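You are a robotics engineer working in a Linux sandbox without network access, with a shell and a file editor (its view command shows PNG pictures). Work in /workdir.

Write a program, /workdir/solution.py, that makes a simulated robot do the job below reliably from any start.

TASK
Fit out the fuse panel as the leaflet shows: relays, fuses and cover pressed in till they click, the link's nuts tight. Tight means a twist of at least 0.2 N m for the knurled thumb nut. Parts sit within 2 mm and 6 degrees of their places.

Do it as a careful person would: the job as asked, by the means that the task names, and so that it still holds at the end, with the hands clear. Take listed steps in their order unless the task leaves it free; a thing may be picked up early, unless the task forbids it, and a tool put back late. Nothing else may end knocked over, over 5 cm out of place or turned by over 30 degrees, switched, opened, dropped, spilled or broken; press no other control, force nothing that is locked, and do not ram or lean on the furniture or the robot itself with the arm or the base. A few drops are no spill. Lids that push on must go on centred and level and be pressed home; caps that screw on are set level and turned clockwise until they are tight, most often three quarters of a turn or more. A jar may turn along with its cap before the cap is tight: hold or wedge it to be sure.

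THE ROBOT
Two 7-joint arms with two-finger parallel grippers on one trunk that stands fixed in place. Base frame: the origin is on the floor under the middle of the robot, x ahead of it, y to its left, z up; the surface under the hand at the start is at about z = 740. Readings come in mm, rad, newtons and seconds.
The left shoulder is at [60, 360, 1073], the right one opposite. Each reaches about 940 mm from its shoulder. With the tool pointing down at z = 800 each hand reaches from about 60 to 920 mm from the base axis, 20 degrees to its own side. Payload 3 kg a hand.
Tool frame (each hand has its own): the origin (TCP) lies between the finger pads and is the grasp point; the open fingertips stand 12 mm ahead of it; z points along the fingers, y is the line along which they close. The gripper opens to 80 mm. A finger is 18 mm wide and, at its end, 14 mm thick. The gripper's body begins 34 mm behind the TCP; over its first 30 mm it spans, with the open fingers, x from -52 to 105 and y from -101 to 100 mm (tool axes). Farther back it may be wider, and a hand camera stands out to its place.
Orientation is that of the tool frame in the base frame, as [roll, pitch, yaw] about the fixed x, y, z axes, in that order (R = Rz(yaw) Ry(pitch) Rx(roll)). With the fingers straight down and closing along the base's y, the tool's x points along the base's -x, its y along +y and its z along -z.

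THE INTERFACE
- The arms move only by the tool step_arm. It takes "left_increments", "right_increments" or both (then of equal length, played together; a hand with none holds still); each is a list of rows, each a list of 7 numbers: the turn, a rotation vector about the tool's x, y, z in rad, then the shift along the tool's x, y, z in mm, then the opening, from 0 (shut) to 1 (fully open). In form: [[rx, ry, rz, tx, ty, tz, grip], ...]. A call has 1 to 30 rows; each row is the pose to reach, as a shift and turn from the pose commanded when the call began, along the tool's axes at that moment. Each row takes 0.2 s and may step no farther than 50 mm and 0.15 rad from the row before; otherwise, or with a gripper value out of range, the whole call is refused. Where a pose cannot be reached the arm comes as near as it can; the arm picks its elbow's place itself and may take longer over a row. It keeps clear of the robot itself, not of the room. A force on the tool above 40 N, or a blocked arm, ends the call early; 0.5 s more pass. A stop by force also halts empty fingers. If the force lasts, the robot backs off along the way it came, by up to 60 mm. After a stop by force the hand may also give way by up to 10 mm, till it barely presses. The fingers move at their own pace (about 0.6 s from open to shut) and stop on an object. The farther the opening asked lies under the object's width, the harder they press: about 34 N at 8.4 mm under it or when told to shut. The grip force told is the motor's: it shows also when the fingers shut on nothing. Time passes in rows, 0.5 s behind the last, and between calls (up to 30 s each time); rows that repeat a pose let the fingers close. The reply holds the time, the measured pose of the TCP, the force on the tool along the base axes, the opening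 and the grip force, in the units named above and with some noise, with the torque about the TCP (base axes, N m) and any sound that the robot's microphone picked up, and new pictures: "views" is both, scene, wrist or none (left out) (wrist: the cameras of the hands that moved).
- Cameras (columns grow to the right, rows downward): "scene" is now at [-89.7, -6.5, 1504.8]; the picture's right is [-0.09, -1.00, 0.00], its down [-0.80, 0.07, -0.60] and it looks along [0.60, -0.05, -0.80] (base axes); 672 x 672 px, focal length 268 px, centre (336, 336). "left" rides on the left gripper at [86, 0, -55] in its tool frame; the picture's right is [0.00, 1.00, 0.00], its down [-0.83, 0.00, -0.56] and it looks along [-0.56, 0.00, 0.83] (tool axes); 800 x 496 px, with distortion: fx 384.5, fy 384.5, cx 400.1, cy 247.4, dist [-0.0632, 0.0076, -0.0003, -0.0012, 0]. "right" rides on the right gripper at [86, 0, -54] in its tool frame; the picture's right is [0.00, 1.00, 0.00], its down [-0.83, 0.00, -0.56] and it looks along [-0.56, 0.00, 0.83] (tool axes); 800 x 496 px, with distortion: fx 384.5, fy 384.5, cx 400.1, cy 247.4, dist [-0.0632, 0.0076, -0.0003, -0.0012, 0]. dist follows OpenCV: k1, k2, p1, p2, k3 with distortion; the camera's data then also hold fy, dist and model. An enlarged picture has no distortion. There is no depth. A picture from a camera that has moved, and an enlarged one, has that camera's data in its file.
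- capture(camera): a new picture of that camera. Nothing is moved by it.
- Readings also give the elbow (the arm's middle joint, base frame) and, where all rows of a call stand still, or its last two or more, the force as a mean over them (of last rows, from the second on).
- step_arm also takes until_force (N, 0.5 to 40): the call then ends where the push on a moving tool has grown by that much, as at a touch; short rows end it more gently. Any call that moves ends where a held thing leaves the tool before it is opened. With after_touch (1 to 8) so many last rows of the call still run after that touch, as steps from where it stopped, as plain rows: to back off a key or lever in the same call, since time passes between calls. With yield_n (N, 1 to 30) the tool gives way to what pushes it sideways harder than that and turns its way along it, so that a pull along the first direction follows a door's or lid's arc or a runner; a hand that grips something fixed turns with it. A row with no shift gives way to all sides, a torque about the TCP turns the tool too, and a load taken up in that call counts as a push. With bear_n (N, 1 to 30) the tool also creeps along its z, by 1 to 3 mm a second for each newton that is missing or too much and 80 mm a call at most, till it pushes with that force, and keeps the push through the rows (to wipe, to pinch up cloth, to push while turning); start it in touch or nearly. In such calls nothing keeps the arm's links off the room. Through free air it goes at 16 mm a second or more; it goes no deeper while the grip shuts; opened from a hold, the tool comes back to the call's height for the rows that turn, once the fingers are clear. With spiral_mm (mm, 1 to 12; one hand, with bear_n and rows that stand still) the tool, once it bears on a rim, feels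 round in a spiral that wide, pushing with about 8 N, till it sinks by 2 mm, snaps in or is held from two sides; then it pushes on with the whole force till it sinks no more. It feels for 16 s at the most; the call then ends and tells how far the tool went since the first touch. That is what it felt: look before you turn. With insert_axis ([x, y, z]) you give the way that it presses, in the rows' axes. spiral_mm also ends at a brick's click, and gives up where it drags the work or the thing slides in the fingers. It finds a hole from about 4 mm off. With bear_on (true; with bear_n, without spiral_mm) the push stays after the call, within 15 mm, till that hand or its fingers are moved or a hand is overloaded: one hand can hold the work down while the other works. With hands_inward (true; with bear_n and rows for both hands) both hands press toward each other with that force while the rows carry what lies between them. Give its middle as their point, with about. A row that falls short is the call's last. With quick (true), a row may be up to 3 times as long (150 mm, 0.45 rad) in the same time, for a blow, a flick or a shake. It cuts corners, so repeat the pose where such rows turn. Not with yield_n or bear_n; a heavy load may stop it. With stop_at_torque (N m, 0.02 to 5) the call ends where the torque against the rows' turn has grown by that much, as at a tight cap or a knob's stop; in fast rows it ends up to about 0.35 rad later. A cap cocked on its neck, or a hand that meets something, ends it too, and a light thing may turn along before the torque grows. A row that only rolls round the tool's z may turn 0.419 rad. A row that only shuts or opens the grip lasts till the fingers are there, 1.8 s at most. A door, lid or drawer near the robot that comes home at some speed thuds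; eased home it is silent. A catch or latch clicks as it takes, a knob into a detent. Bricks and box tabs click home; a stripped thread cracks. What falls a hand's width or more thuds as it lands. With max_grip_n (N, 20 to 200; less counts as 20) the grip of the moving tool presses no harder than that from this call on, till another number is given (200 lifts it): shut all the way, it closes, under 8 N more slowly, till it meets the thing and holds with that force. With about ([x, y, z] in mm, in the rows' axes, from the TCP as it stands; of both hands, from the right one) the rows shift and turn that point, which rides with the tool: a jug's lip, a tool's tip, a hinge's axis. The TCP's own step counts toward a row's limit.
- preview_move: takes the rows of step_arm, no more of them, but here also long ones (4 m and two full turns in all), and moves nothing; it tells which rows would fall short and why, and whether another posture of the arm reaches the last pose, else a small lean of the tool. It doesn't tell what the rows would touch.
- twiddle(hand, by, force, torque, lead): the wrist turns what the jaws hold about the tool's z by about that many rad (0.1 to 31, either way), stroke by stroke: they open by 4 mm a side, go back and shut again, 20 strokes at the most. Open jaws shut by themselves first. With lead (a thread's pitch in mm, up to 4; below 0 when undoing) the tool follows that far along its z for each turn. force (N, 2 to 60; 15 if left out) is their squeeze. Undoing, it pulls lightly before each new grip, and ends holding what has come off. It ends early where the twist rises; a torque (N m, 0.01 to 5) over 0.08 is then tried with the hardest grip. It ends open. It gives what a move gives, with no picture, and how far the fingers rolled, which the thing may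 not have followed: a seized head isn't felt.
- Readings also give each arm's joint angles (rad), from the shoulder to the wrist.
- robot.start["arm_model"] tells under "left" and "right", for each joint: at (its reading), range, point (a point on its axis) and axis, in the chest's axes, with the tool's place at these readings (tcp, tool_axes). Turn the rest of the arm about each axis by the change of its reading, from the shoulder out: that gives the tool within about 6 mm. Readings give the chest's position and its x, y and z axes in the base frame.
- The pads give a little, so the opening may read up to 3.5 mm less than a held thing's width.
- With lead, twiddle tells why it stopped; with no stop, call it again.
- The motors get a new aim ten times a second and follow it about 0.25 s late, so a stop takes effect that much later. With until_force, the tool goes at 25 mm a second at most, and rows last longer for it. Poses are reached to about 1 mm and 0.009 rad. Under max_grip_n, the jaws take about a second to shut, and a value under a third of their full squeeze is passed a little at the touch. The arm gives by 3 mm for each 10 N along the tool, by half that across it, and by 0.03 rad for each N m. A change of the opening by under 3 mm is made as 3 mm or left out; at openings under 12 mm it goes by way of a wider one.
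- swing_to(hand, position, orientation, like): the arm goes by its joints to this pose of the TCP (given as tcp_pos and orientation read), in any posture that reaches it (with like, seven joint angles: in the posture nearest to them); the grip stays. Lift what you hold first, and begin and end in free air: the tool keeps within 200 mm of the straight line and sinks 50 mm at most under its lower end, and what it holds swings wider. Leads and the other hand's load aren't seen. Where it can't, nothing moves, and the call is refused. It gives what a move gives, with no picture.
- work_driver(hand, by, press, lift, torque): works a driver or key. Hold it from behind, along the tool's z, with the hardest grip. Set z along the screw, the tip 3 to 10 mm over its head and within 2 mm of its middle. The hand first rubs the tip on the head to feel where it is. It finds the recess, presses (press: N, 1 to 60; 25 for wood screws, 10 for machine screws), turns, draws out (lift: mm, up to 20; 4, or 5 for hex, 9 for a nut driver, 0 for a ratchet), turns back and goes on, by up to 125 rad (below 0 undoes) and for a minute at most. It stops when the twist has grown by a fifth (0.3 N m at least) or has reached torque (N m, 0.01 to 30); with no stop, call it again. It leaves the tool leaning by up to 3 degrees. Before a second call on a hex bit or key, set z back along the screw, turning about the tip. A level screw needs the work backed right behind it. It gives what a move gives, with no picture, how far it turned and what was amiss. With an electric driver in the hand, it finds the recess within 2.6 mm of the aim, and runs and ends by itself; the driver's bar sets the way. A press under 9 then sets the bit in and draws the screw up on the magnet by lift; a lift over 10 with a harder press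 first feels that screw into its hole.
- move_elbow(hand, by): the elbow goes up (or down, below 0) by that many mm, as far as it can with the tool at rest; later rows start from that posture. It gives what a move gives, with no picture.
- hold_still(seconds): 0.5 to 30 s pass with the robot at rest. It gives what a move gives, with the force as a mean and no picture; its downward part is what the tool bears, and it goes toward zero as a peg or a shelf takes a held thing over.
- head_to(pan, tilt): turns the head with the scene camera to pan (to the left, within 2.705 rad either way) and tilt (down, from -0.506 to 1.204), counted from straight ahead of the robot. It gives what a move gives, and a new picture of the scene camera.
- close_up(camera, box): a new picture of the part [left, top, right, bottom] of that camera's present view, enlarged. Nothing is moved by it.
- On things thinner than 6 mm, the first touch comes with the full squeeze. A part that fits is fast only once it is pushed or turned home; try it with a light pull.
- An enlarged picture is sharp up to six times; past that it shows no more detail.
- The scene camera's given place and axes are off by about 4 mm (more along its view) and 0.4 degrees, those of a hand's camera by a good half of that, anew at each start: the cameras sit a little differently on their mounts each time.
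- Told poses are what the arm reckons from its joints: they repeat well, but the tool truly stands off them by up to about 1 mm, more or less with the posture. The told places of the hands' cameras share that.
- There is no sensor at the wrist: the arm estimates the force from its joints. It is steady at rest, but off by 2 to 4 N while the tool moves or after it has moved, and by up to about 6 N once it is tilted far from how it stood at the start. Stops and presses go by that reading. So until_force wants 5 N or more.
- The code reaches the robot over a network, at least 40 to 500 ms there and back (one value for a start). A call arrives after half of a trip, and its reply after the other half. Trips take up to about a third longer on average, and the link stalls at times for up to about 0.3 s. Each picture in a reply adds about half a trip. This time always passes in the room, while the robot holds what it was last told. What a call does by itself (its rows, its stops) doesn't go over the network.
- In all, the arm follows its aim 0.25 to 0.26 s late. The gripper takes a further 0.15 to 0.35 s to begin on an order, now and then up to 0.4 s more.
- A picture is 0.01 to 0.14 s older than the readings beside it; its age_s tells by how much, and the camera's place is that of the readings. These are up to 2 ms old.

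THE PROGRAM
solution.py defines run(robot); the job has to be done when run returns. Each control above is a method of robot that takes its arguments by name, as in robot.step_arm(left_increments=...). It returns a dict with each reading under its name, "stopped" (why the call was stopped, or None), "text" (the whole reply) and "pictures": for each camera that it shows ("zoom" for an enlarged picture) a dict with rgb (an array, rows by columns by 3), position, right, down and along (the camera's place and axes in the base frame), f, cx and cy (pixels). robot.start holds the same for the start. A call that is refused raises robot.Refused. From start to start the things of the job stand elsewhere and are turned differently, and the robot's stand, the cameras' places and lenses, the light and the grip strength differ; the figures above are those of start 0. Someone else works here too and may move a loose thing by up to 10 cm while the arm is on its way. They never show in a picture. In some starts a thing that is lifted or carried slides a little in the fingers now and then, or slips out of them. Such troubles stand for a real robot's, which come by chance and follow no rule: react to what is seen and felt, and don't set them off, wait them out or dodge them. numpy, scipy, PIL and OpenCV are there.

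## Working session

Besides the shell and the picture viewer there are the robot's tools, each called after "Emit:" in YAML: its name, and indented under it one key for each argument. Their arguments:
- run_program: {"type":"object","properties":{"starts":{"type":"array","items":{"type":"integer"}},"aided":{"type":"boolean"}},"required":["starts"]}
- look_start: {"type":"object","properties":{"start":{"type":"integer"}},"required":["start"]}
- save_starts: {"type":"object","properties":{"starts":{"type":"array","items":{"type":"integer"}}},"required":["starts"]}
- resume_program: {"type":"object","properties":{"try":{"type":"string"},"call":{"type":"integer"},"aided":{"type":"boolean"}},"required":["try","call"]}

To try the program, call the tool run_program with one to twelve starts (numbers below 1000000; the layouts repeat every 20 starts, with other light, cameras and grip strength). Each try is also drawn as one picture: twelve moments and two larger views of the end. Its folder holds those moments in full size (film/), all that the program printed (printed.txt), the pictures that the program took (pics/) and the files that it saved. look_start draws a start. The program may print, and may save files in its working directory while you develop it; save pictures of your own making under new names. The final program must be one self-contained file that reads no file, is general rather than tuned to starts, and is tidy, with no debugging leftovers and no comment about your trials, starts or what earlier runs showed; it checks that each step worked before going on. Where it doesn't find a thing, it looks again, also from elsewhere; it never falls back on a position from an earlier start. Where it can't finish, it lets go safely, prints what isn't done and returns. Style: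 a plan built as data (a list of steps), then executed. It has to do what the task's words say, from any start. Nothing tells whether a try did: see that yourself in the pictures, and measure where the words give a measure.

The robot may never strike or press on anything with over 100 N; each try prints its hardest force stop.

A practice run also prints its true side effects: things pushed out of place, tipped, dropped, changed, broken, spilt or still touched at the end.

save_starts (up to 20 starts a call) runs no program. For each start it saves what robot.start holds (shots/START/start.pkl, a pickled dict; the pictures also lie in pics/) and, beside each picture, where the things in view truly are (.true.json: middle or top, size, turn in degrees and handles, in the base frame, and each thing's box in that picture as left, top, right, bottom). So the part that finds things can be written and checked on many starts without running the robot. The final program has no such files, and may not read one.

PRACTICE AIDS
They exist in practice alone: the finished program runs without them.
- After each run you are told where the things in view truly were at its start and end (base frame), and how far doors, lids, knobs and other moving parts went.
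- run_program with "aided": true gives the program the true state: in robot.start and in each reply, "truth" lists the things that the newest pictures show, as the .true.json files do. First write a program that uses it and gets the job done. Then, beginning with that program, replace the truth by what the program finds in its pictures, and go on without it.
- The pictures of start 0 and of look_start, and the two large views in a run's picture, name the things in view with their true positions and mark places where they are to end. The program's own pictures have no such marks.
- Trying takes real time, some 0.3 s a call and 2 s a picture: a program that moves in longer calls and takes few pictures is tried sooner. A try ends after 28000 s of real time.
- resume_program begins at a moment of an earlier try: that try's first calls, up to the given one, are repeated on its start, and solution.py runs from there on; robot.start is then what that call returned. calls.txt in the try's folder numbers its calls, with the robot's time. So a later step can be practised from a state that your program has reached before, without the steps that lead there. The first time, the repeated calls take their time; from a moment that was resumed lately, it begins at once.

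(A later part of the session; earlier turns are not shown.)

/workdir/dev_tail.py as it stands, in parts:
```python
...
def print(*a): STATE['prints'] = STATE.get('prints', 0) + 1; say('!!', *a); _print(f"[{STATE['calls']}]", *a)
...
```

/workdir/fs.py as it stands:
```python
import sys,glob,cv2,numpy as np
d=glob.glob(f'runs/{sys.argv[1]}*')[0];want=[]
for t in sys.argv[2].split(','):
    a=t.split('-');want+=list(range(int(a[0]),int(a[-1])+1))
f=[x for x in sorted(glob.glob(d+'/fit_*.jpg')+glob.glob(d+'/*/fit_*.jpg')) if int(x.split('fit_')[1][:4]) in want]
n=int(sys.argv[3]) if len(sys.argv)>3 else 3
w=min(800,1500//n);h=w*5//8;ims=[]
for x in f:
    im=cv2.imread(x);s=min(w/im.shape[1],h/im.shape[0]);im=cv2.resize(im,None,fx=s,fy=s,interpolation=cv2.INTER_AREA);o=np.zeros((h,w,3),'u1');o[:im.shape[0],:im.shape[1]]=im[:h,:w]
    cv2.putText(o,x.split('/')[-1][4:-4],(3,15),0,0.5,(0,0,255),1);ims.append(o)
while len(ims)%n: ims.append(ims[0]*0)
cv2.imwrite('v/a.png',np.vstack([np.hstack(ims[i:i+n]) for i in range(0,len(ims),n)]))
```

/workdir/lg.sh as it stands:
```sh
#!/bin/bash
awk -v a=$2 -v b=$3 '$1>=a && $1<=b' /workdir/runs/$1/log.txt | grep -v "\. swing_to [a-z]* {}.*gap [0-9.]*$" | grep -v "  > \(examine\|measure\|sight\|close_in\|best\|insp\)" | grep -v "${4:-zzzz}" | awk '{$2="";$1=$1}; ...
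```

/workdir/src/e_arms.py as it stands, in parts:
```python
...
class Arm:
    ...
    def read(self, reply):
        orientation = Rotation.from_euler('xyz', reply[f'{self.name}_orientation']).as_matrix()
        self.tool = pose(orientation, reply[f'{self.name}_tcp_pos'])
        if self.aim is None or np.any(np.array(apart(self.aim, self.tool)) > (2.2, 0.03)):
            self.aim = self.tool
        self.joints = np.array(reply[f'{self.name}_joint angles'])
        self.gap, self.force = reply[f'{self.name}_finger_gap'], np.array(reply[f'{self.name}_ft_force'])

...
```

View /workdir/v/a.png

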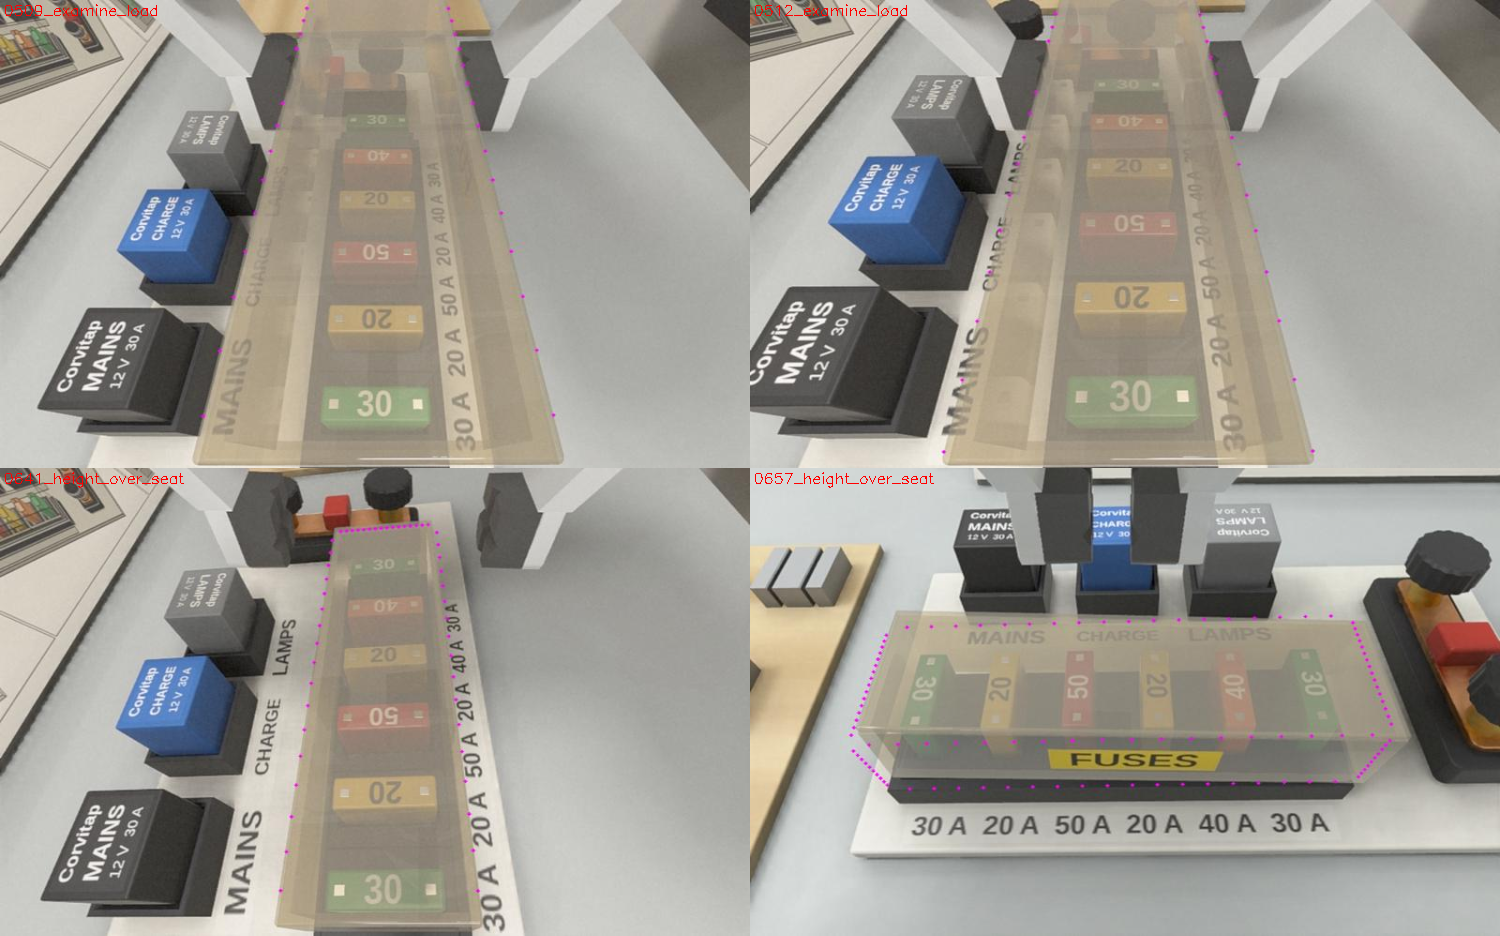

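```bash
cd /workdir && for d in runs/02[23]_start*; do n=$(grep -n "work_on clear" $d/log.txt | head -1 | cut -d: -f1); [ -z "$n" ] && continue; echo -n "${d#runs/}: "; tail -n +$n $d/log.txt | grep "in tool" | head -3 | sed 's/.*in tool//; s/up\[.*lag[0-9.]*//; s/  */ /g' | tr '\n' '|'; echo; done
```

```text
022_start13: [-10.5 -0.1 13.1] sup0.73/50 terr[-0.4 -0.4 -1.6]|[-10.4 -0.1 12.7] sup0.80/50 terr[ 0.2 -0.7 -2.2]|[-10.5 -0.1 12.9] sup0.84/50 terr[ 0.4 -0. -1.8]|
022_start14: [10.7 -0. 13.2] sup0.76/42 terr[ 0.1 0.7 -2.2]|[10.7 -0.1 12.7] sup0.82/42 terr[ 0.4 1.4 -1. ]|[10.7 -0.1 12.9] sup0.84/42 terr[-0. 1.8 -1.8]|
022_start17: [11.1 -0.1 12.1] sup0.73/18 terr[-0.4 0.7 -2.5]|[11.1 -0.1 12. ] sup0.76/18 terr[-0.5 0.6 -1.7]|[10.9 -0.1 12. ] sup0.72/18 terr[-0.5 0.9 -2.1]|
022_start18: [-1.8 0. 17. ] sup0.68/52 terr[-0.5 -0.1 -2.4]|[-1.7 -0.1 16.8] sup0.85/52 terr[ 0. -0.1 -3.1]|[-1.7 -0.1 16.8] sup0.87/52 terr[ 0.5 -0.5 -2. ]|
022_start19: [42.2 -0.5 13. ] sup0.70/36 terr[ 0.4 -13.3 -1.9]|[ 7.2 -0. 15.3] sup0.85/42 terr[ 0.5 -0.6 -2.6]|[ 7.3 -0. 15.2] sup0.84/42 terr[ 0.8 0.1 -2.3]|
022_start4: [ 0.5 -0.1 10.8] sup0.78/49 terr[-0.5 -0. -2.1]|[ 0.6 -0.1 10.8] sup0.84/49 terr[ 0.3 0.2 -1.6]|[ 0.6 -0.1 10.8] sup0.85/49 terr[ 0.2 -0.6 -2.5]|
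022_start7: [-6.4 -0.2 12.7] sup0.66/50 terr[-0.1 0.1 -2.9]|[-6.4 -0.2 13.1] sup0.79/50 terr[-0.4 0.5 -2.5]|[-6.4 -0.1 12.8] sup0.82/50 terr[-0.4 0.5 -2.7]|
022_start8: [ 9.1 -0. 8.3] sup0.73/42 terr[-0. 0.1 -1.6]|[ 9.6 -0. 8.3] sup0.84/36 terr[ 0.3 0.1 -1.7]|[ 9.6 -0. 8.4] sup0.82/33 terr[ 0.5 0.5 -1.8]|
022_start9: [-12.3 -0.1 9. ] sup0.82/50 terr[ 0.3 -0.8 -2.3]|[-12.2 -0.1 8.9] sup0.86/50 terr[-0.1 -0.6 -1.2]|[-12.2 -0.1 9. ] sup0.86/50 terr[ 0.4 -0.5 -1.8]|
023_start20: [ 4.9 -0.1 17. ] sup0.80/43 terr[ 0.1 0.7 -2. ]|[ 5.1 -0.1 20.8] sup0.85/44 terr[-0.3 -0. -2.1]|[ 5.1 -0.1 20.7] sup0.85/44 terr[ 0.5 0.7 -1.9]|
023_start21: [14.2 -0.1 13.2] sup0.78/21 terr[ 0.4 -2.7 -2.6]|[14.2 -0.1 13.2] sup0.76/21 terr[-0.6 -2.8 -2.5]|[14.2 -0.1 13.2] sup0.75/21 terr[-0.5 -3.5 -2.7]|
023_start22: [-9.1 -0. 11.6] sup0.80/50 terr[-0.1 0.4 -2.7]|[-9.1 -0. 11.6] sup0.83/49 terr[-0.9 -0. -1.6]|[-9.1 -0. 11.6] sup0.81/49 terr[-0.2 0. -1.8]|
023_start23: [-1.2 -0.2 14.4] sup0.76/50 terr[ 0.1 0.1 -2.5]|[-1.1 -0.1 14.3] sup0.84/49 terr[-0. 0.7 -2.2]|[-1.1 -0.1 14.3] sup0.87/49 terr[-0.3 -0.2 -2.1]|
023_start25: [ 0.1 -0.1 14.6] sup0.74/50 terr[ 0.7 0.4 -1.2]|[ 0.1 -0. 14.8] sup0.75/50 terr[-0.4 0.2 -2.3]|[ 0.1 -0.1 14.7] sup0.76/50 terr[ 0.3 0.3 -2.4]|
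023_start26: [-4.6 -0.1 9.5] sup0.74/49 terr[-0.6 -0.4 -2. ]|[-4.5 -0.1 9.3] sup0.85/49 terr[ 0.4 -0.2 -1.9]|[-4.5 -0.1 9.4] sup0.87/49 terr[-0.2 0.1 -1.3]|
023_start30: [-0.6 -0.1 11.1] sup0.85/50 terr[ 1.2 0.5 -1. ]|[-0.6 -0.1 11.1] sup0.81/50 terr[-0.1 1. -2. ]|[-0.6 -0.1 11.2] sup0.81/50 terr[-0.6 0.7 -2.2]|
023_start31: [10.7 -0.2 12.9] sup0.74/19 terr[-0.4 -1.7 -1.5]|[10.7 -0.1 12.9] sup0.73/19 terr[ 0.3 0.4 -1.5]|[14.6 -0.1 12.9] sup0.73/20 terr[ 0.1 4.1 -2.1]|
023_start35: [-10.5 -0.1 15.4] sup0.77/50 terr[ 0.4 -0.1 -2. ]|[-10.5 0. 15.5] sup0.79/50 terr[ 0.6 -0.4 -2.4]|[-10.5 -0. 15.4] sup0.81/50 terr[-0.1 -0.3 -2.3]|
023_start36: [ 1.6 0.2 11.2] sup0.61/48 terr[ 2.4 0.1 -1.3]|[ 4.5 -0.1 12. ] sup0.79/40 terr[ 0.6 -0. -1.9]|[ 4.5 -0.1 12.1] sup0.80/40 terr[-0.2 -0.1 -2.8]|
```

```bash
cd /workdir && ./lg.sh 023_start35 560 600 "aimerr\|work_on" | cut -c1-190; echo ...; ./lg.sh 023_start35 661 735 "aimerr\|work_on\| \. " | cut -c1-190
```

```text
560  = 0.07721508620250006 sup0.74/109
560  = black thumb nut right h0 cost0.0 tilt0.03 genes[0.01, 0.08, -5.55, 0.54, 0.0, -0.0, -0.0, -0.0, 6.7] at[715.8 -282.5 767.5]
560  > pick_up
564  = [716.4 -282.9 760.6] sup0.50/144 terr[1.1 0.2 -2.4]
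565  . right [699.8 -309.7 860.3] F [-1.3 1.8 0.3] gap 37.3
567  = sup0.63/53 d[-0.6 0.5 0.1] a0.004 terr[0.5 0.7 -2.3]
568  . right {uf: 7.0} [718. -283.4 792.5] F [-0.4 0.1 1.5] gap 37.3
569  . right {uf: 7.0} [716.3 -282.4 766.1] F [-1.2 0.5 0.1] gap 37.3
570  . right [716.3 -282.5 765.9] F [-1.2 0.5 0.1] gap 25.1
570  = miss[0.1 -0. -0.2] gap25.1
571  . right [715.7 -282.8 820.6] F [-0.3 0.5 -0.3] gap 25.1
572  = h0 in tool[-0.2 0. 4.6] up[0.07, -0.03, -1.0] gap25.1 lag1.4 sup0.74/48 terr[0.5 -0.1 -2. ]
572  > insert right
574  = h0 in tool[-0.1 0. 4.4] up[0.06, -0.04, -1.0] gap25.1 lag2.0 sup0.71/53 terr[-0.5 -0.1 -2. ]
575  = [782.5 -90.3 739.2] yaw0.08 sup0.76/138
576  . right {uf: 7.0} [811.9 -178. 798.4] F [-2.1 -0.1 1.1] gap 25.1
577  = h0 in tool[-0.1 0. 4.4] up[0.07, -0.03, -1.0] gap25.1 lag2.1 sup0.69/54 terr[-0.8 0.1 -2. ]
578  = [782.5 -90.3 739.5] yaw0.04 sup0.75/126
579  . right {uf: 7.0} [812.4 -178.2 796.2] F [-2.5 0.1 1.4] gap 25.1
580  . right {uf: 7.0} [812.4 -178.1 790.2] F [-2.2 0.2 2.6] gap 25.1 stopped in row 4 (right hand): TOUCH
581  . right {bear: 3} [812.4 -178.1 790.2] F [-2.2 0.2 2.3] gap 25.1
581  > tighten right
582  . right {bear: 3} [812.3 -178.5 790.1] F [-1.2 0.1 3.7] gap 25.1
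583  . right {bear: 1} [812.2 -178.4 790.1] F [-0.6 0.5 1.1] gap 25.1
583  = fast False felt 5.2
584  . right [812.2 -178.5 790.1] F [-0.8 0.4 0.5] gap 33.0
585  . right [810.4 -175.4 835.2] F [-1.5 0.6 0.8] gap 33.0
585  > height_over_seat right black thumb nut
586  = [781.3 -90.8 739.1] yaw0.11 sup0.89/161
591  = None sup0.15/104
591  !! black thumb nut at (30, -88) on the panel: the part is not in its seat
591  > look_for black thumb nut
597  = (array([821.1, -236. , 752. ]), [0.99, -0.11, 0.01]) terr[1.5 -0.5 -1. ]
597  = black thumb nut right h0 cost6.5 tilt0.17 genes[1.73, -2.91, -8.75, 1.49, 1.0, 0.05, 0.0, -0.03, 4.74] at[822.8 -240. 760.1]
597  = black thumb nut right h1 cost7.0 tilt0.36 genes[2.8, -6.63, -11.05, -1.37, 0.0, 0.0, -0.01, 0.07, 5.42] at[797.4 -490.3 767.7]
597  = black thumb nut right h1 cost6.8 tilt0.35 genes[-2.81, 6.05, -9.69, 1.84, 1.0, 0.01, 0.01, 0.0, 7.92] at[797.3 -490.4 766.2]
597  > pick_up
...
661  = -1.0462075768565455 sup0.70/46
661  = black thumb nut right h0 cost7.0 tilt0.04 genes[1.58, 2.76, -9.38, 1.42, 0.0, -0.0, 0.0, -0.03, 8.0] at[819.8 -233.7 761.4]
661  > pick_up
665  = [820.6 -235.4 751. ] sup0.58/123 terr[1.1 0.1 -2.3]
668  = sup0.77/54 d[0.4 0.3 0.1] a0.010 terr[1.4 0.4 -2.1]
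671  = miss[0.2 -0.2 -0.1] gap24.8
673  = h0 in tool[-3.5 -0.1 8. ] up[1.0, 0.0, 0.03] gap24.8 lag1.1 sup0.73/46 terr[0.5 -1.2 -1.2]
673  > put_down right
679  > look_for black thumb nut
685  = (array([600.4, -10.8, 752. ]), [0.99, -0.1, 0.02]) terr[1.3 -0.6 -1.1]
685  = black thumb nut left h0 cost2.0 tilt0.27 genes[1.8, -3.79, -8.54, 1.58, 1.0, 0.0, -0.0, -0.14, 5.95] at[606.2 -10.6 759.3]
685  > pick_up
690  = [600. -11. 750.9] sup0.52/111 terr[0.9 -1. -2.3]
693  = sup0.66/68 d[-1.8 0.8 0. ] a0.010 terr[-0.8 -0.1 -2.3]
696  = miss[-0.1 0.7 -0.2] gap24.4
698  = h0 in tool[-1.5 -0. 8. ] up[-0.98, 0.01, 0.22] gap24.4 lag0.2 sup0.58/70 terr[-1.3 0.1 -1.7]
698  > put_down left
703  > look_for black thumb nut
710  = (array([613. , -10.8, 753.1]), [0.86, 0.22, 0.46]) terr[1.3 -0.3 -0.6]
710  = black thumb nut right h0 cost3.0 tilt0.89 genes[0.2, -0.27, -6.1, 1.76, 1.0, -0.05, 0.0, 0.0, 5.44] at[608.4 -11. 757.2]
710  > pick_up
714  = [613.3 -10.6 751.8] sup0.55/103 terr[1.7 -0.1 -1.8]
714  = black thumb nut left h0 cost4.9 tilt0.42 genes[0.71, 0.15, -7.12, 1.82, 0.0, 0.0, -0.0, 0.0, 5.93] at[610.2 -11. 758.2]
719  = sup0.65/38 d[0.1 -0. 0.1] a0.000 terr[1.8 -0.1 -1.7]
722  = miss[-0.2 0.4 -0.4] gap24.8
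724  = h0 in tool[0.2 -0. 6.2] up[0.65, -0.0, -0.76] gap24.8 lag0.7 sup0.53/39 terr[0.9 -0.3 -2.3]
724  > put_down left
729  = black thumb nut right h0 cost0.0 tilt0.01 genes[0.0, -0.1, -5.02, -0.98, 0.0, 0.0, 0.0, 0.0, 4.76] at[630.9 -50.6 760.9]
729  > pick_up
735  = [629.6 -51.2 754.5] sup0.49/141 terr[0.5 -0. -2.5]
```

```bash
cd /workdir && python3 fs.py 023_start35 574-586 3; cat > nuts.py <<'E'
import re,glob,sys,numpy as np
for d in sorted(glob.glob('runs/02[23456]_start*')):
    L=open(d+'/log.txt').read().split('\n')
    for i,l in enumerate(L):
        if '> tighten' in l:
            pre=L[max(0,i-14):i]
            if any('return_to' in x for x in pre): continue
            g=[x for x in L[:i] if 'in tool' in x][-1];p=[x for x in L[:i] if ' yaw' in x][-1];t=[x for x in L[:i] if 'bear_n' in x][-1]
            f=lambda s:np.array(s.split(),float)
            it=f(re.search(r'in tool\[(.*?)\]',g)[1]);up=eval(re.search(r'up(\[.*?\])',g)[1]);te=f(re.search(r'terr\[(.*?)\]',g)[1])
            pn=f(re.search(r'\[(.*?)\]',p)[1]);tc=f(re.search(r'\} \[(.*?)\]',t)[1])
            post=L[i+1:i+14];tw=sum('twiddle' in x for x in post)
            end=[x for x in L[i:] if 'twiddle' in x or '= fast' in x]
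            k=next(j for j,x in enumerate(end) if '= fast' in x)
            last=f(re.search(r'\} \[(.*?)\]',end[k-1])[1]) if k else tc
            print(d[5:],l.split()[0],l.split()[-1][0],'h%.1f'%(tc[2]-it[2]-pn[2]-41),'tilt%.2f'%np.hypot(*up[:2]),'off%.1f'%np.hypot(*it[:2]),'terr',te,'pan',pn[:2],'tcp',tc[:2],'tw',k,end[k].split('=')[1])
E
python3 nuts.py
```

```text
022_start13 454 l h4.4 tilt0.00 off0.9 terr [-0.8 -0.1 -1.1] pan [579.7 -90.3] tcp [ 608.2 -178.2] tw 4  fast True felt 3.1
022_start13 485 l h4.1 tilt0.01 off0.4 terr [-0.8 -0.  -1.6] pan [579.1 -90.7] tcp [ 547.5 -178.1] tw 4  fast True felt 2.7
022_start14 436 r h5.1 tilt0.01 off0.1 terr [ 0.7  1.  -1.2] pan [679.8 -88.9] tcp [ 709.5 -177.3] tw 4  fast True felt 2.4
022_start14 466 r h5.4 tilt0.02 off0.1 terr [ 0.2  1.1 -1. ] pan [678.7 -89.7] tcp [ 648.3 -177.5] tw 4  fast True felt 5.9
022_start17 475 r h5.0 tilt0.00 off0.9 terr [-0.1  0.8 -2.1] pan [578.8 -88.4] tcp [ 608.3 -176.5] tw 4  fast True felt 4.7
022_start17 507 r h5.2 tilt0.03 off0.4 terr [-0.1  0.2 -2.1] pan [578.3 -88.4] tcp [ 548.  -176.7] tw 4  fast True felt 9.3
022_start18 451 r h5.3 tilt0.06 off0.7 terr [-1.2 -0.  -2.1] pan [632.4 -89.7] tcp [ 662.9 -178. ] tw 4  fast True felt 4.4
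022_start18 483 r h5.6 tilt0.01 off0.2 terr [-0.5 -0.3 -1.6] pan [632.7 -90.2] tcp [ 603.8 -178.3] tw 4  fast True felt 6.9
022_start19 475 r h4.4 tilt0.03 off0.2 terr [ 0.9 -0.1 -1.7] pan [ 729.3 -190.5] tcp [ 759.9 -278.7] tw 4  fast True felt 7.9
022_start19 506 r h5.0 tilt0.02 off0.4 terr [ 0.4 -0.7 -1.7] pan [ 729.3 -190.1] tcp [ 699.9 -278.8] tw 4  fast True felt 8.9
022_start4 510 r h5.2 tilt0.05 off0.2 terr [-0.5 -0.3 -1.9] pan [ 531.  -140.8] tcp [ 560.1 -228.1] tw 4  fast True felt 8.2
022_start4 565 r h5.3 tilt0.00 off1.4 terr [ 0.  -0.6 -2.2] pan [ 529.9 -141.2] tcp [ 499.2 -228. ] tw 4  fast True felt -3.4
022_start7 435 r h6.2 tilt0.02 off0.2 terr [-0.2  0.2 -2.2] pan [729.4 -89.6] tcp [ 759.  -177.6] tw 5  fast True felt 3.9
022_start7 483 r h5.0 tilt0.00 off1.6 terr [-0.8  0.9 -1.6] pan [731.8 -91.4] tcp [ 700.6 -179.2] tw 0  fast False felt 5.1
022_start7 553 r h5.0 tilt0.02 off0.2 terr [-1.   0.  -1.3] pan [731.9 -90.9] tcp [ 701.9 -179. ] tw 4  fast True felt 7.2
022_start8 432 r h5.2 tilt0.00 off0.3 terr [ 1.1 -0.6 -1.4] pan [579.8 -89.6] tcp [ 609.6 -178. ] tw 4  fast True felt 4.2
022_start8 463 r h5.9 tilt0.06 off0.5 terr [-0.3 -0.4 -2.1] pan [578.  -89.2] tcp [ 548.1 -177.8] tw 4  fast True felt 4.9
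022_start9 417 r h5.3 tilt0.04 off0.4 terr [ 0.7 -0.8 -2.1] pan [729.5 -89.9] tcp [ 759.2 -178.1] tw 4  fast True felt 7.7
022_start9 480 r h4.7 tilt0.03 off1.0 terr [ 0.2 -0.  -1.4] pan [730.2 -88.7] tcp [ 698.6 -177.4] tw 4  fast True felt 6.9
023_start20 528 r h4.8 tilt0.04 off0.3 terr [ 0.1  0.5 -1.9] pan [628.2 -88.9] tcp [ 658.7 -177.5] tw 4  fast True felt 5.2
023_start20 558 r h4.4 tilt0.01 off0.9 terr [-0.2  1.2 -1.5] pan [628.9 -88. ] tcp [ 599.  -176.5] tw 4  fast True felt 5.1
023_start21 492 r h5.7 tilt0.02 off0.6 terr [-0.4  0.2 -2.2] pan [680.9 -88.8] tcp [ 710.8 -177.4] tw 4  fast True felt 3.5
023_start21 538 r h5.8 tilt0.02 off0.1 terr [ 0.2 -0.5 -2.1] pan [679.9 -89.2] tcp [ 649.9 -177.9] tw 4  fast True felt -1.2
023_start22 467 r h4.6 tilt0.01 off0.1 terr [ 0.4  0.7 -2.2] pan [579.4 -89.9] tcp [ 609.5 -177.7] tw 4  fast True felt 4.2
023_start22 499 r h5.6 tilt0.03 off0.1 terr [-0.5  0.6 -2.1] pan [578.3 -88.2] tcp [ 548.4 -177.4] tw 4  fast True felt 4.0
023_start23 461 r h5.8 tilt0.05 off0.3 terr [-0.4  0.6 -1.5] pan [631.6 -91.5] tcp [ 660.6 -178.1] tw 4  fast True felt 6.3
023_start23 512 l h5.2 tilt0.01 off0.4 terr [-0.7 -0.1 -2.3] pan [630.7 -91.3] tcp [ 600.9 -179.1] tw 4  fast True felt 4.4
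023_start25 514 r h4.8 tilt0.00 off0.7 terr [ 1.3  0.9 -0.6] pan [729.8 -88.5] tcp [ 759.9 -176.5] tw 4  fast True felt 2.0
023_start25 544 r h5.2 tilt0.06 off0.9 terr [ 1.1  0.5 -1. ] pan [729.2 -88.5] tcp [ 699.4 -177.4] tw 4  fast True felt 3.8
023_start26 464 r h4.9 tilt0.04 off0.9 terr [ 0.1 -0.4 -1.9] pan [ 629.5 -239.5] tcp [ 659.1 -327.9] tw 4  fast True felt 4.2
023_start26 531 r h4.6 tilt0.04 off0.1 terr [-0.3  0.3 -0.6] pan [ 629.3 -241.1] tcp [ 598.6 -327.7] tw 4  fast True felt 4.3
023_start30 520 r h5.0 tilt0.04 off0.1 terr [-0.4  0.5 -0.9] pan [ 731.4 -190.3] tcp [ 760.5 -278.1] tw 4  fast True felt 4.5
023_start30 550 r h4.5 tilt0.00 off0.3 terr [ 1.   0.6 -2. ] pan [ 730.  -190.3] tcp [ 699.9 -278.2] tw 4  fast True felt 3.6
023_start31 455 r h5.5 tilt0.04 off0.3 terr [ 1.1 -0.7 -0.7] pan [630.3 -91. ] tcp [ 660.2 -179.3] tw 4  fast True felt 10.1
023_start31 485 r h5.0 tilt0.02 off0.9 terr [ 1.2 -0.9 -1.7] pan [630.4 -90.8] tcp [ 601.  -178.9] tw 4  fast True felt 4.2
023_start35 581 r h5.3 tilt0.08 off0.1 terr [-0.8  0.1 -2. ] pan [782.5 -90.3] tcp [ 812.4 -178.1] tw 0  fast False felt 5.2
023_start35 652 r h5.8 tilt0.01 off1.3 terr [-0.7 -0.  -2.5] pan [782.  -90.2] tcp [ 813.3 -178.6] tw 4  fast True felt 5.7
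023_start35 753 r h5.2 tilt0.03 off0.1 terr [-0.1  0.1 -2.2] pan [780.9 -89.3] tcp [ 752.  -178.2] tw 4  fast True felt 5.2
023_start36 506 r h4.8 tilt0.05 off0.6 terr [-0.4 -0.4 -1.6] pan [579.2 -90. ] tcp [ 608.5 -178.8] tw 4  fast True felt 6.0
023_start36 552 l h5.4 tilt0.03 off0.2 terr [-1.4 -0.7 -1.9] pan [579.6 -91.7] tcp [ 548.  -178.8] tw 4  fast True felt -2.3
```

View /workdir/v/a.png

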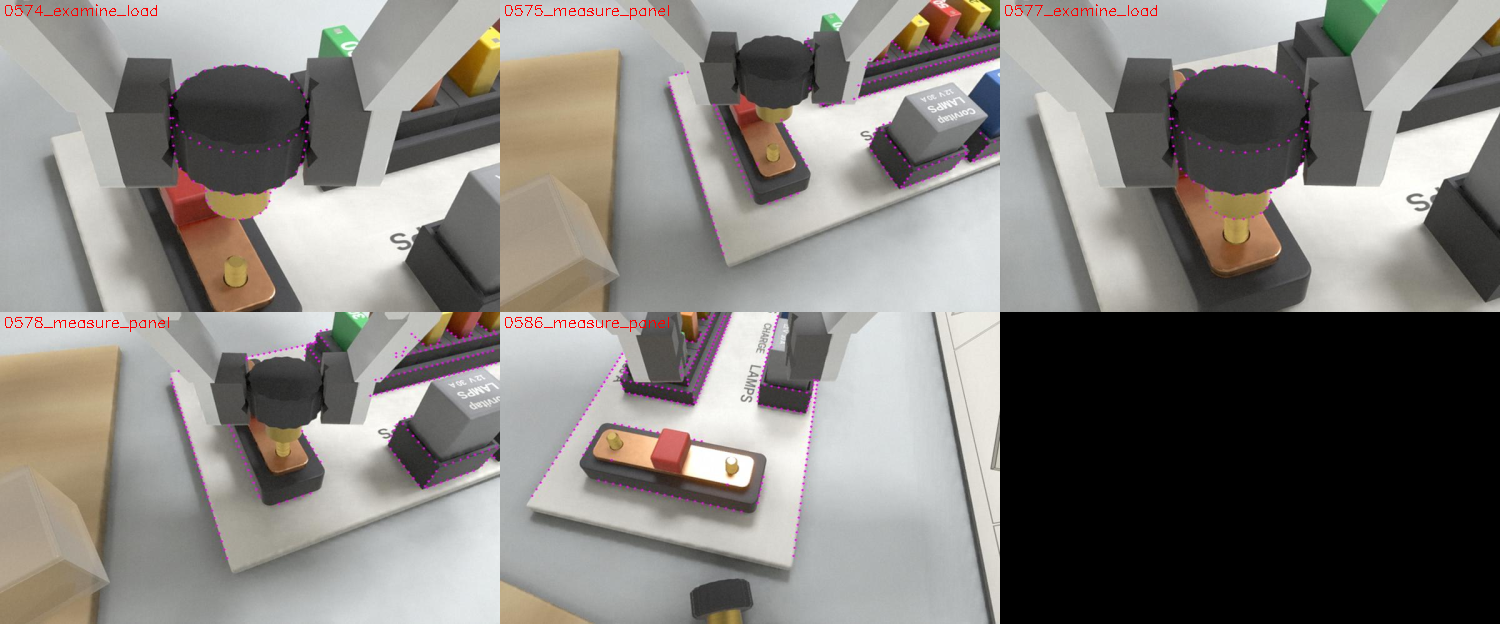

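```bash
cd /workdir && sed -i "s/runs\/02\[23456\]_start\*/runs\/'+sys.argv[1]+'_start*/" nuts.py && for r in 018 019 020 021; do python3 nuts.py $r 2>/dev/null | awk '{t=$5; o=$6; sub("tilt","",t); sub("off","",o); if (t>0.055 || o>1.1 || $0 ~ /False/) print}' ; done; ./lg.sh 023_start35 650 660 aimerr | cut -c1-250
```

```text
019_start0 495 r h5.4 tilt0.07 off0.7 terr [-0.8 -0.  -1.3] pan [629.  -89.1] tcp [ 659.9 -177.7] tw 0  fast False
019_start0 536 r h4.9 tilt0.01 off1.2 terr [ 0.1  0.  -1.9] pan [627.9 -89.2] tcp [ 595.6 -177. ] tw 3  fast True
019_start3 497 r h4.8 tilt0.06 off0.5 terr [ 0.3 -0.1 -1.2] pan [629.6 -90.5] tcp [ 660.5 -178.3] tw 3  fast True
019_start3 565 r h5.1 tilt0.04 off1.2 terr [ 0.3 -0.7 -2.1] pan [628.1 -91.1] tcp [ 596.7 -178. ] tw 3  fast True
020_start1 441 r h4.6 tilt0.09 off0.5 terr [-0.1  0.4 -1.3] pan [678.8 -89.5] tcp [ 708.1 -177.1] tw 0  fast False felt 4.8
020_start10 498 r h5.3 tilt0.05 off1.4 terr [-0.7  0.5 -1.6] pan [ 730.3 -188.2] tcp [ 761.4 -277.2] tw 3  fast True felt 0.9
020_start11 505 r h4.4 tilt0.10 off1.2 terr [ 0.2 -0.1 -1.9] pan [629.3 -89.6] tcp [ 660.7 -177.7] tw 0  fast False felt 4.5
650  . right {uf: 7.0} [813.5 -178.5 794. ] F [-1.8 0.2 1.8] gap 24.8
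651  . right {uf: 7.0} [813.3 -178.6 788.8] F [-1.4 1.1 2. ] gap 24.8 stopped in row 4 (right hand): TOUCH
652  . right {bear: 3} [813.3 -178.6 788.8] F [-1.6 1.1 1.9] gap 24.8
652  > tighten right
653  . twiddle right [810.5 -176.9 788.3] F [-1.1 0.9 0.7] gap 38.9 fingers rolled: 2.496 strokes: 2
654  . right [810.3 -177. 793.3] F [-1.2 1.8 0.6] gap 38.9
655  . twiddle right [811.8 -177.1 791.6] F [-1.1 0.5 0.8] gap 38.9 fingers rolled: 13.003 strokes: 6
656  . twiddle right [811.7 -177.3 790. ] F [0.1 -0.5 1. ] gap 38.9 fingers rolled: 13.003 strokes: 5
657  . twiddle right [811.6 -177.7 788.7] F [-0.3 1. 0.9] gap 38.9 fingers rolled: 9.46 strokes: 6 stopped: the twist at the wrist rose to the torque asked for
657  = fast True felt 5.7
658  . right [811.6 -177.7 788.6] F [-0.4 1. 0.9] gap 46.9
659  . right [810.5 -177.4 832.5] F [-0.2 1.3 0.2] gap 46.9
659  > height_over_seat right black thumb nut
660  = [780.6 -89.8 739.5] yaw0.32 sup0.86/139
```

```bash
cd /workdir && for a in "019_start0 495 512" "020_start1 441 460" "020_start11 505 524" "022_start7 483 494"; do echo "== $a"; ./lg.sh $a "aimerr\|sup0\.[0-9]*/[0-9][0-9][0-9]$" | cut -c1-170 | head -22; done
```

```text
== 019_start0 495 512
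495  . right {bear: 3} [659.9 -177.7 787. ] F [-2. -0.5 4.5] gap 24.8 stops so far: 1, the hardest at 40 N
495  > tighten right
496  . right {bear: 3} [659.7 -178. 787. ] F [0.8 -1.7 1.5] gap 24.8 stops so far: 1, the hardest at 40 N
497  . right {bear: 1} [659.7 -178.1 787. ] F [0. -1.1 1.8] gap 24.8 stops so far: 1, the hardest at 40 N
497  = fast False
498  . right [659.7 -178.1 787. ] F [-1.6 -0.8 1.3] gap 32.8 stops so far: 1, the hardest at 40 N
499  . right [658.8 -181.2 831.7] F [-1.6 -0.4 0.1] gap 32.8 stops so far: 1, the hardest at 40 N
499  > height_over_seat right black thumb nut
501  = 5.3812167824423796 sup0.59/54
501  > return_to black thumb nut
502  . right [659. -180.9 832. ] F [-1.9 0.1 0.4] gap 35.8 stops so far: 1, the hardest at 40 N
503  . swing_to right [659.3 -177.2 834. ] F [0.6 0.4 -0.1] gap 35.8 stops so far: 1, the hardest at 40 N
505  . right {uf: 7.0} [658.9 -178.1 810. ] F [-0.6 0.3 2. ] gap 35.8 stops so far: 1, the hardest at 40 N
506  . right {uf: 7.0} [658.4 -178.2 794.6] F [-1.8 -1.5 0.8] gap 35.8 stops so far: 1, the hardest at 40 N
506  > tighten right
507  . twiddle right [658.7 -178.3 793. ] F [-0.4 1.8 1.6] gap 38.8 stops so far: 1, the hardest at 40 N fingers rolled: 16.581 strokes: 6
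508  . twiddle right [658.6 -177.7 791.7] F [0.2 0.5 -1. ] gap 38.8 stops so far: 1, the hardest at 40 N fingers rolled: 15.708 strokes: 6
509  . twiddle right [657.9 -178.3 792. ] F [-1.1 -1.6 2. ] gap 39.2 stops so far: 1, the hardest at 40 N fingers rolled: 4.328 strokes: 5 stopped: the twist at the wrist
510  . right [657.8 -178.4 792. ] F [-1. -1.6 2. ] gap 47.2 stops so far: 1, the hardest at 40 N
511  . right [658.3 -178.7 835.9] F [-2.2 0.4 1.5] gap 47.2 stops so far: 1, the hardest at 40 N
511  > height_over_seat right black thumb nut
== 020_start1 441 460
441  . right {bear: 3} [708.1 -177.1 792.7] F [-0.3 0.3 3.2] gap 24.6
441  > tighten right
442  . right {bear: 3} [709. -176.8 792.8] F [-0.1 -0.4 4.8] gap 24.6
443  . right {bear: 1} [709. -176.8 792.8] F [0. 0. 1.5] gap 24.6
443  = fast False felt 4.8
444  . right [709. -176.8 792.8] F [0.1 0. 1.6] gap 32.5
445  . right [709.3 -171.7 837.6] F [1.1 1.1 0.2] gap 32.5
445  > height_over_seat right black thumb nut
447  = 5.112871649386193 sup0.57/53
447  > return_to black thumb nut
448  . right [709.4 -171.8 837.5] F [1. 1.1 0.2] gap 35.7
451  . right {uf: 7.0} [708.4 -178.3 809.3] F [-0.5 0.4 0.8] gap 35.7
452  . right {uf: 7.0} [708.6 -178.3 794.3] F [0. 0.9 0.1] gap 35.7
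452  > tighten right
453  . twiddle right [708.8 -178.3 792.3] F [0.3 -0.1 -0.7] gap 38.9 fingers rolled: 13.003 strokes: 5
454  . twiddle right [708.4 -178.3 790.9] F [-0.3 0.8 -0.2] gap 38.9 fingers rolled: 13.003 strokes: 6
455  . twiddle right [708.8 -178.1 788.8] F [-1.4 0. 0.3] gap 39.1 fingers rolled: 10.559 strokes: 6 stopped: the twist at the wrist rose to the torque asked for
456  . right [708.8 -178.1 788.8] F [-1.4 0.1 0.4] gap 47.0
457  . right [708.2 -178.8 833.5] F [0.5 1.5 0.6] gap 47.0
457  > height_over_seat right black thumb nut
459  = -0.9727221648072373 sup0.71/52
459  > work_on black thumb nut at (-30, -88) on the panel
== 020_start11 505 524
505  . right {bear: 3} [660.7 -177.7 787.3] F [1.3 -2.1 1.9] gap 24.8
505  > tighten right
506  . right {bear: 3} [659.9 -179.1 787.3] F [-0.6 -1.5 3.9] gap 24.8
507  . right {bear: 1} [659.9 -179.1 787.3] F [3.3 -0.1 0.1] gap 24.8
507  = fast False felt 4.5
508  . right [659. -178.9 785.2] F [-0.2 0.2 0.9] gap 32.7
509  . right [662.1 -182.5 829.4] F [2.1 0.1 -1.7] gap 32.7
509  > height_over_seat right black thumb nut
511  = 4.732537073500794 sup0.73/52
511  > return_to black thumb nut
512  . right [662.1 -182.4 830.9] F [1.5 0.2 -1.2] gap 35.6
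515  . right {uf: 7.0} [658. -177.2 809. ] F [1.1 -0.4 -0.5] gap 35.6
516  . right {uf: 7.0} [658.2 -177. 793.7] F [-1.2 0. -1.3] gap 35.6
516  > tighten right
517  . twiddle right [658.8 -177.7 790.5] F [0.4 -1.7 -0.3] gap 38.9 fingers rolled: 13.003 strokes: 5
518  . twiddle right [658.9 -177.4 788.6] F [2.1 -1.6 -0.8] gap 38.9 fingers rolled: 13.003 strokes: 5
519  . twiddle right [658.2 -178.4 787.5] F [0.9 -0.7 -0.5] gap 38.9 fingers rolled: 10.385 strokes: 6 stopped: the twist at the wrist rose to the torque asked for
520  . right [658.2 -178.4 787.6] F [0.9 -0.9 -0.3] gap 46.9
521  . right [657.7 -179.2 832. ] F [0.7 -0.7 -3.3] gap 46.9
521  > height_over_seat right black thumb nut
523  = -0.9287515662649639 sup0.71/54
523  > work_on black thumb nut at (-30, -88) on the panel
== 022_start7 483 494
483  . right {bear: 3} [700.6 -179.2 787.6] F [-0.6 -2.2 2.7] gap 24.6
483  > tighten right
484  . right {bear: 3} [701. -178. 787.6] F [-3. -3.9 4. ] gap 24.6
485  . right {bear: 1} [701.2 -177.8 787.7] F [-2.5 -3. 1.9] gap 24.6
485  = fast False felt 5.1
486  . right [701.2 -177.9 787.6] F [-2.4 -3.1 1. ] gap 32.5
487  . right [701.5 -177.7 832.6] F [-1.2 -2.4 -1.3] gap 32.5
487  > height_over_seat right black thumb nut
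493  !! black thumb nut at (-30, -88) on the panel: the part is not in its seat
493  > look_for black thumb nut
```

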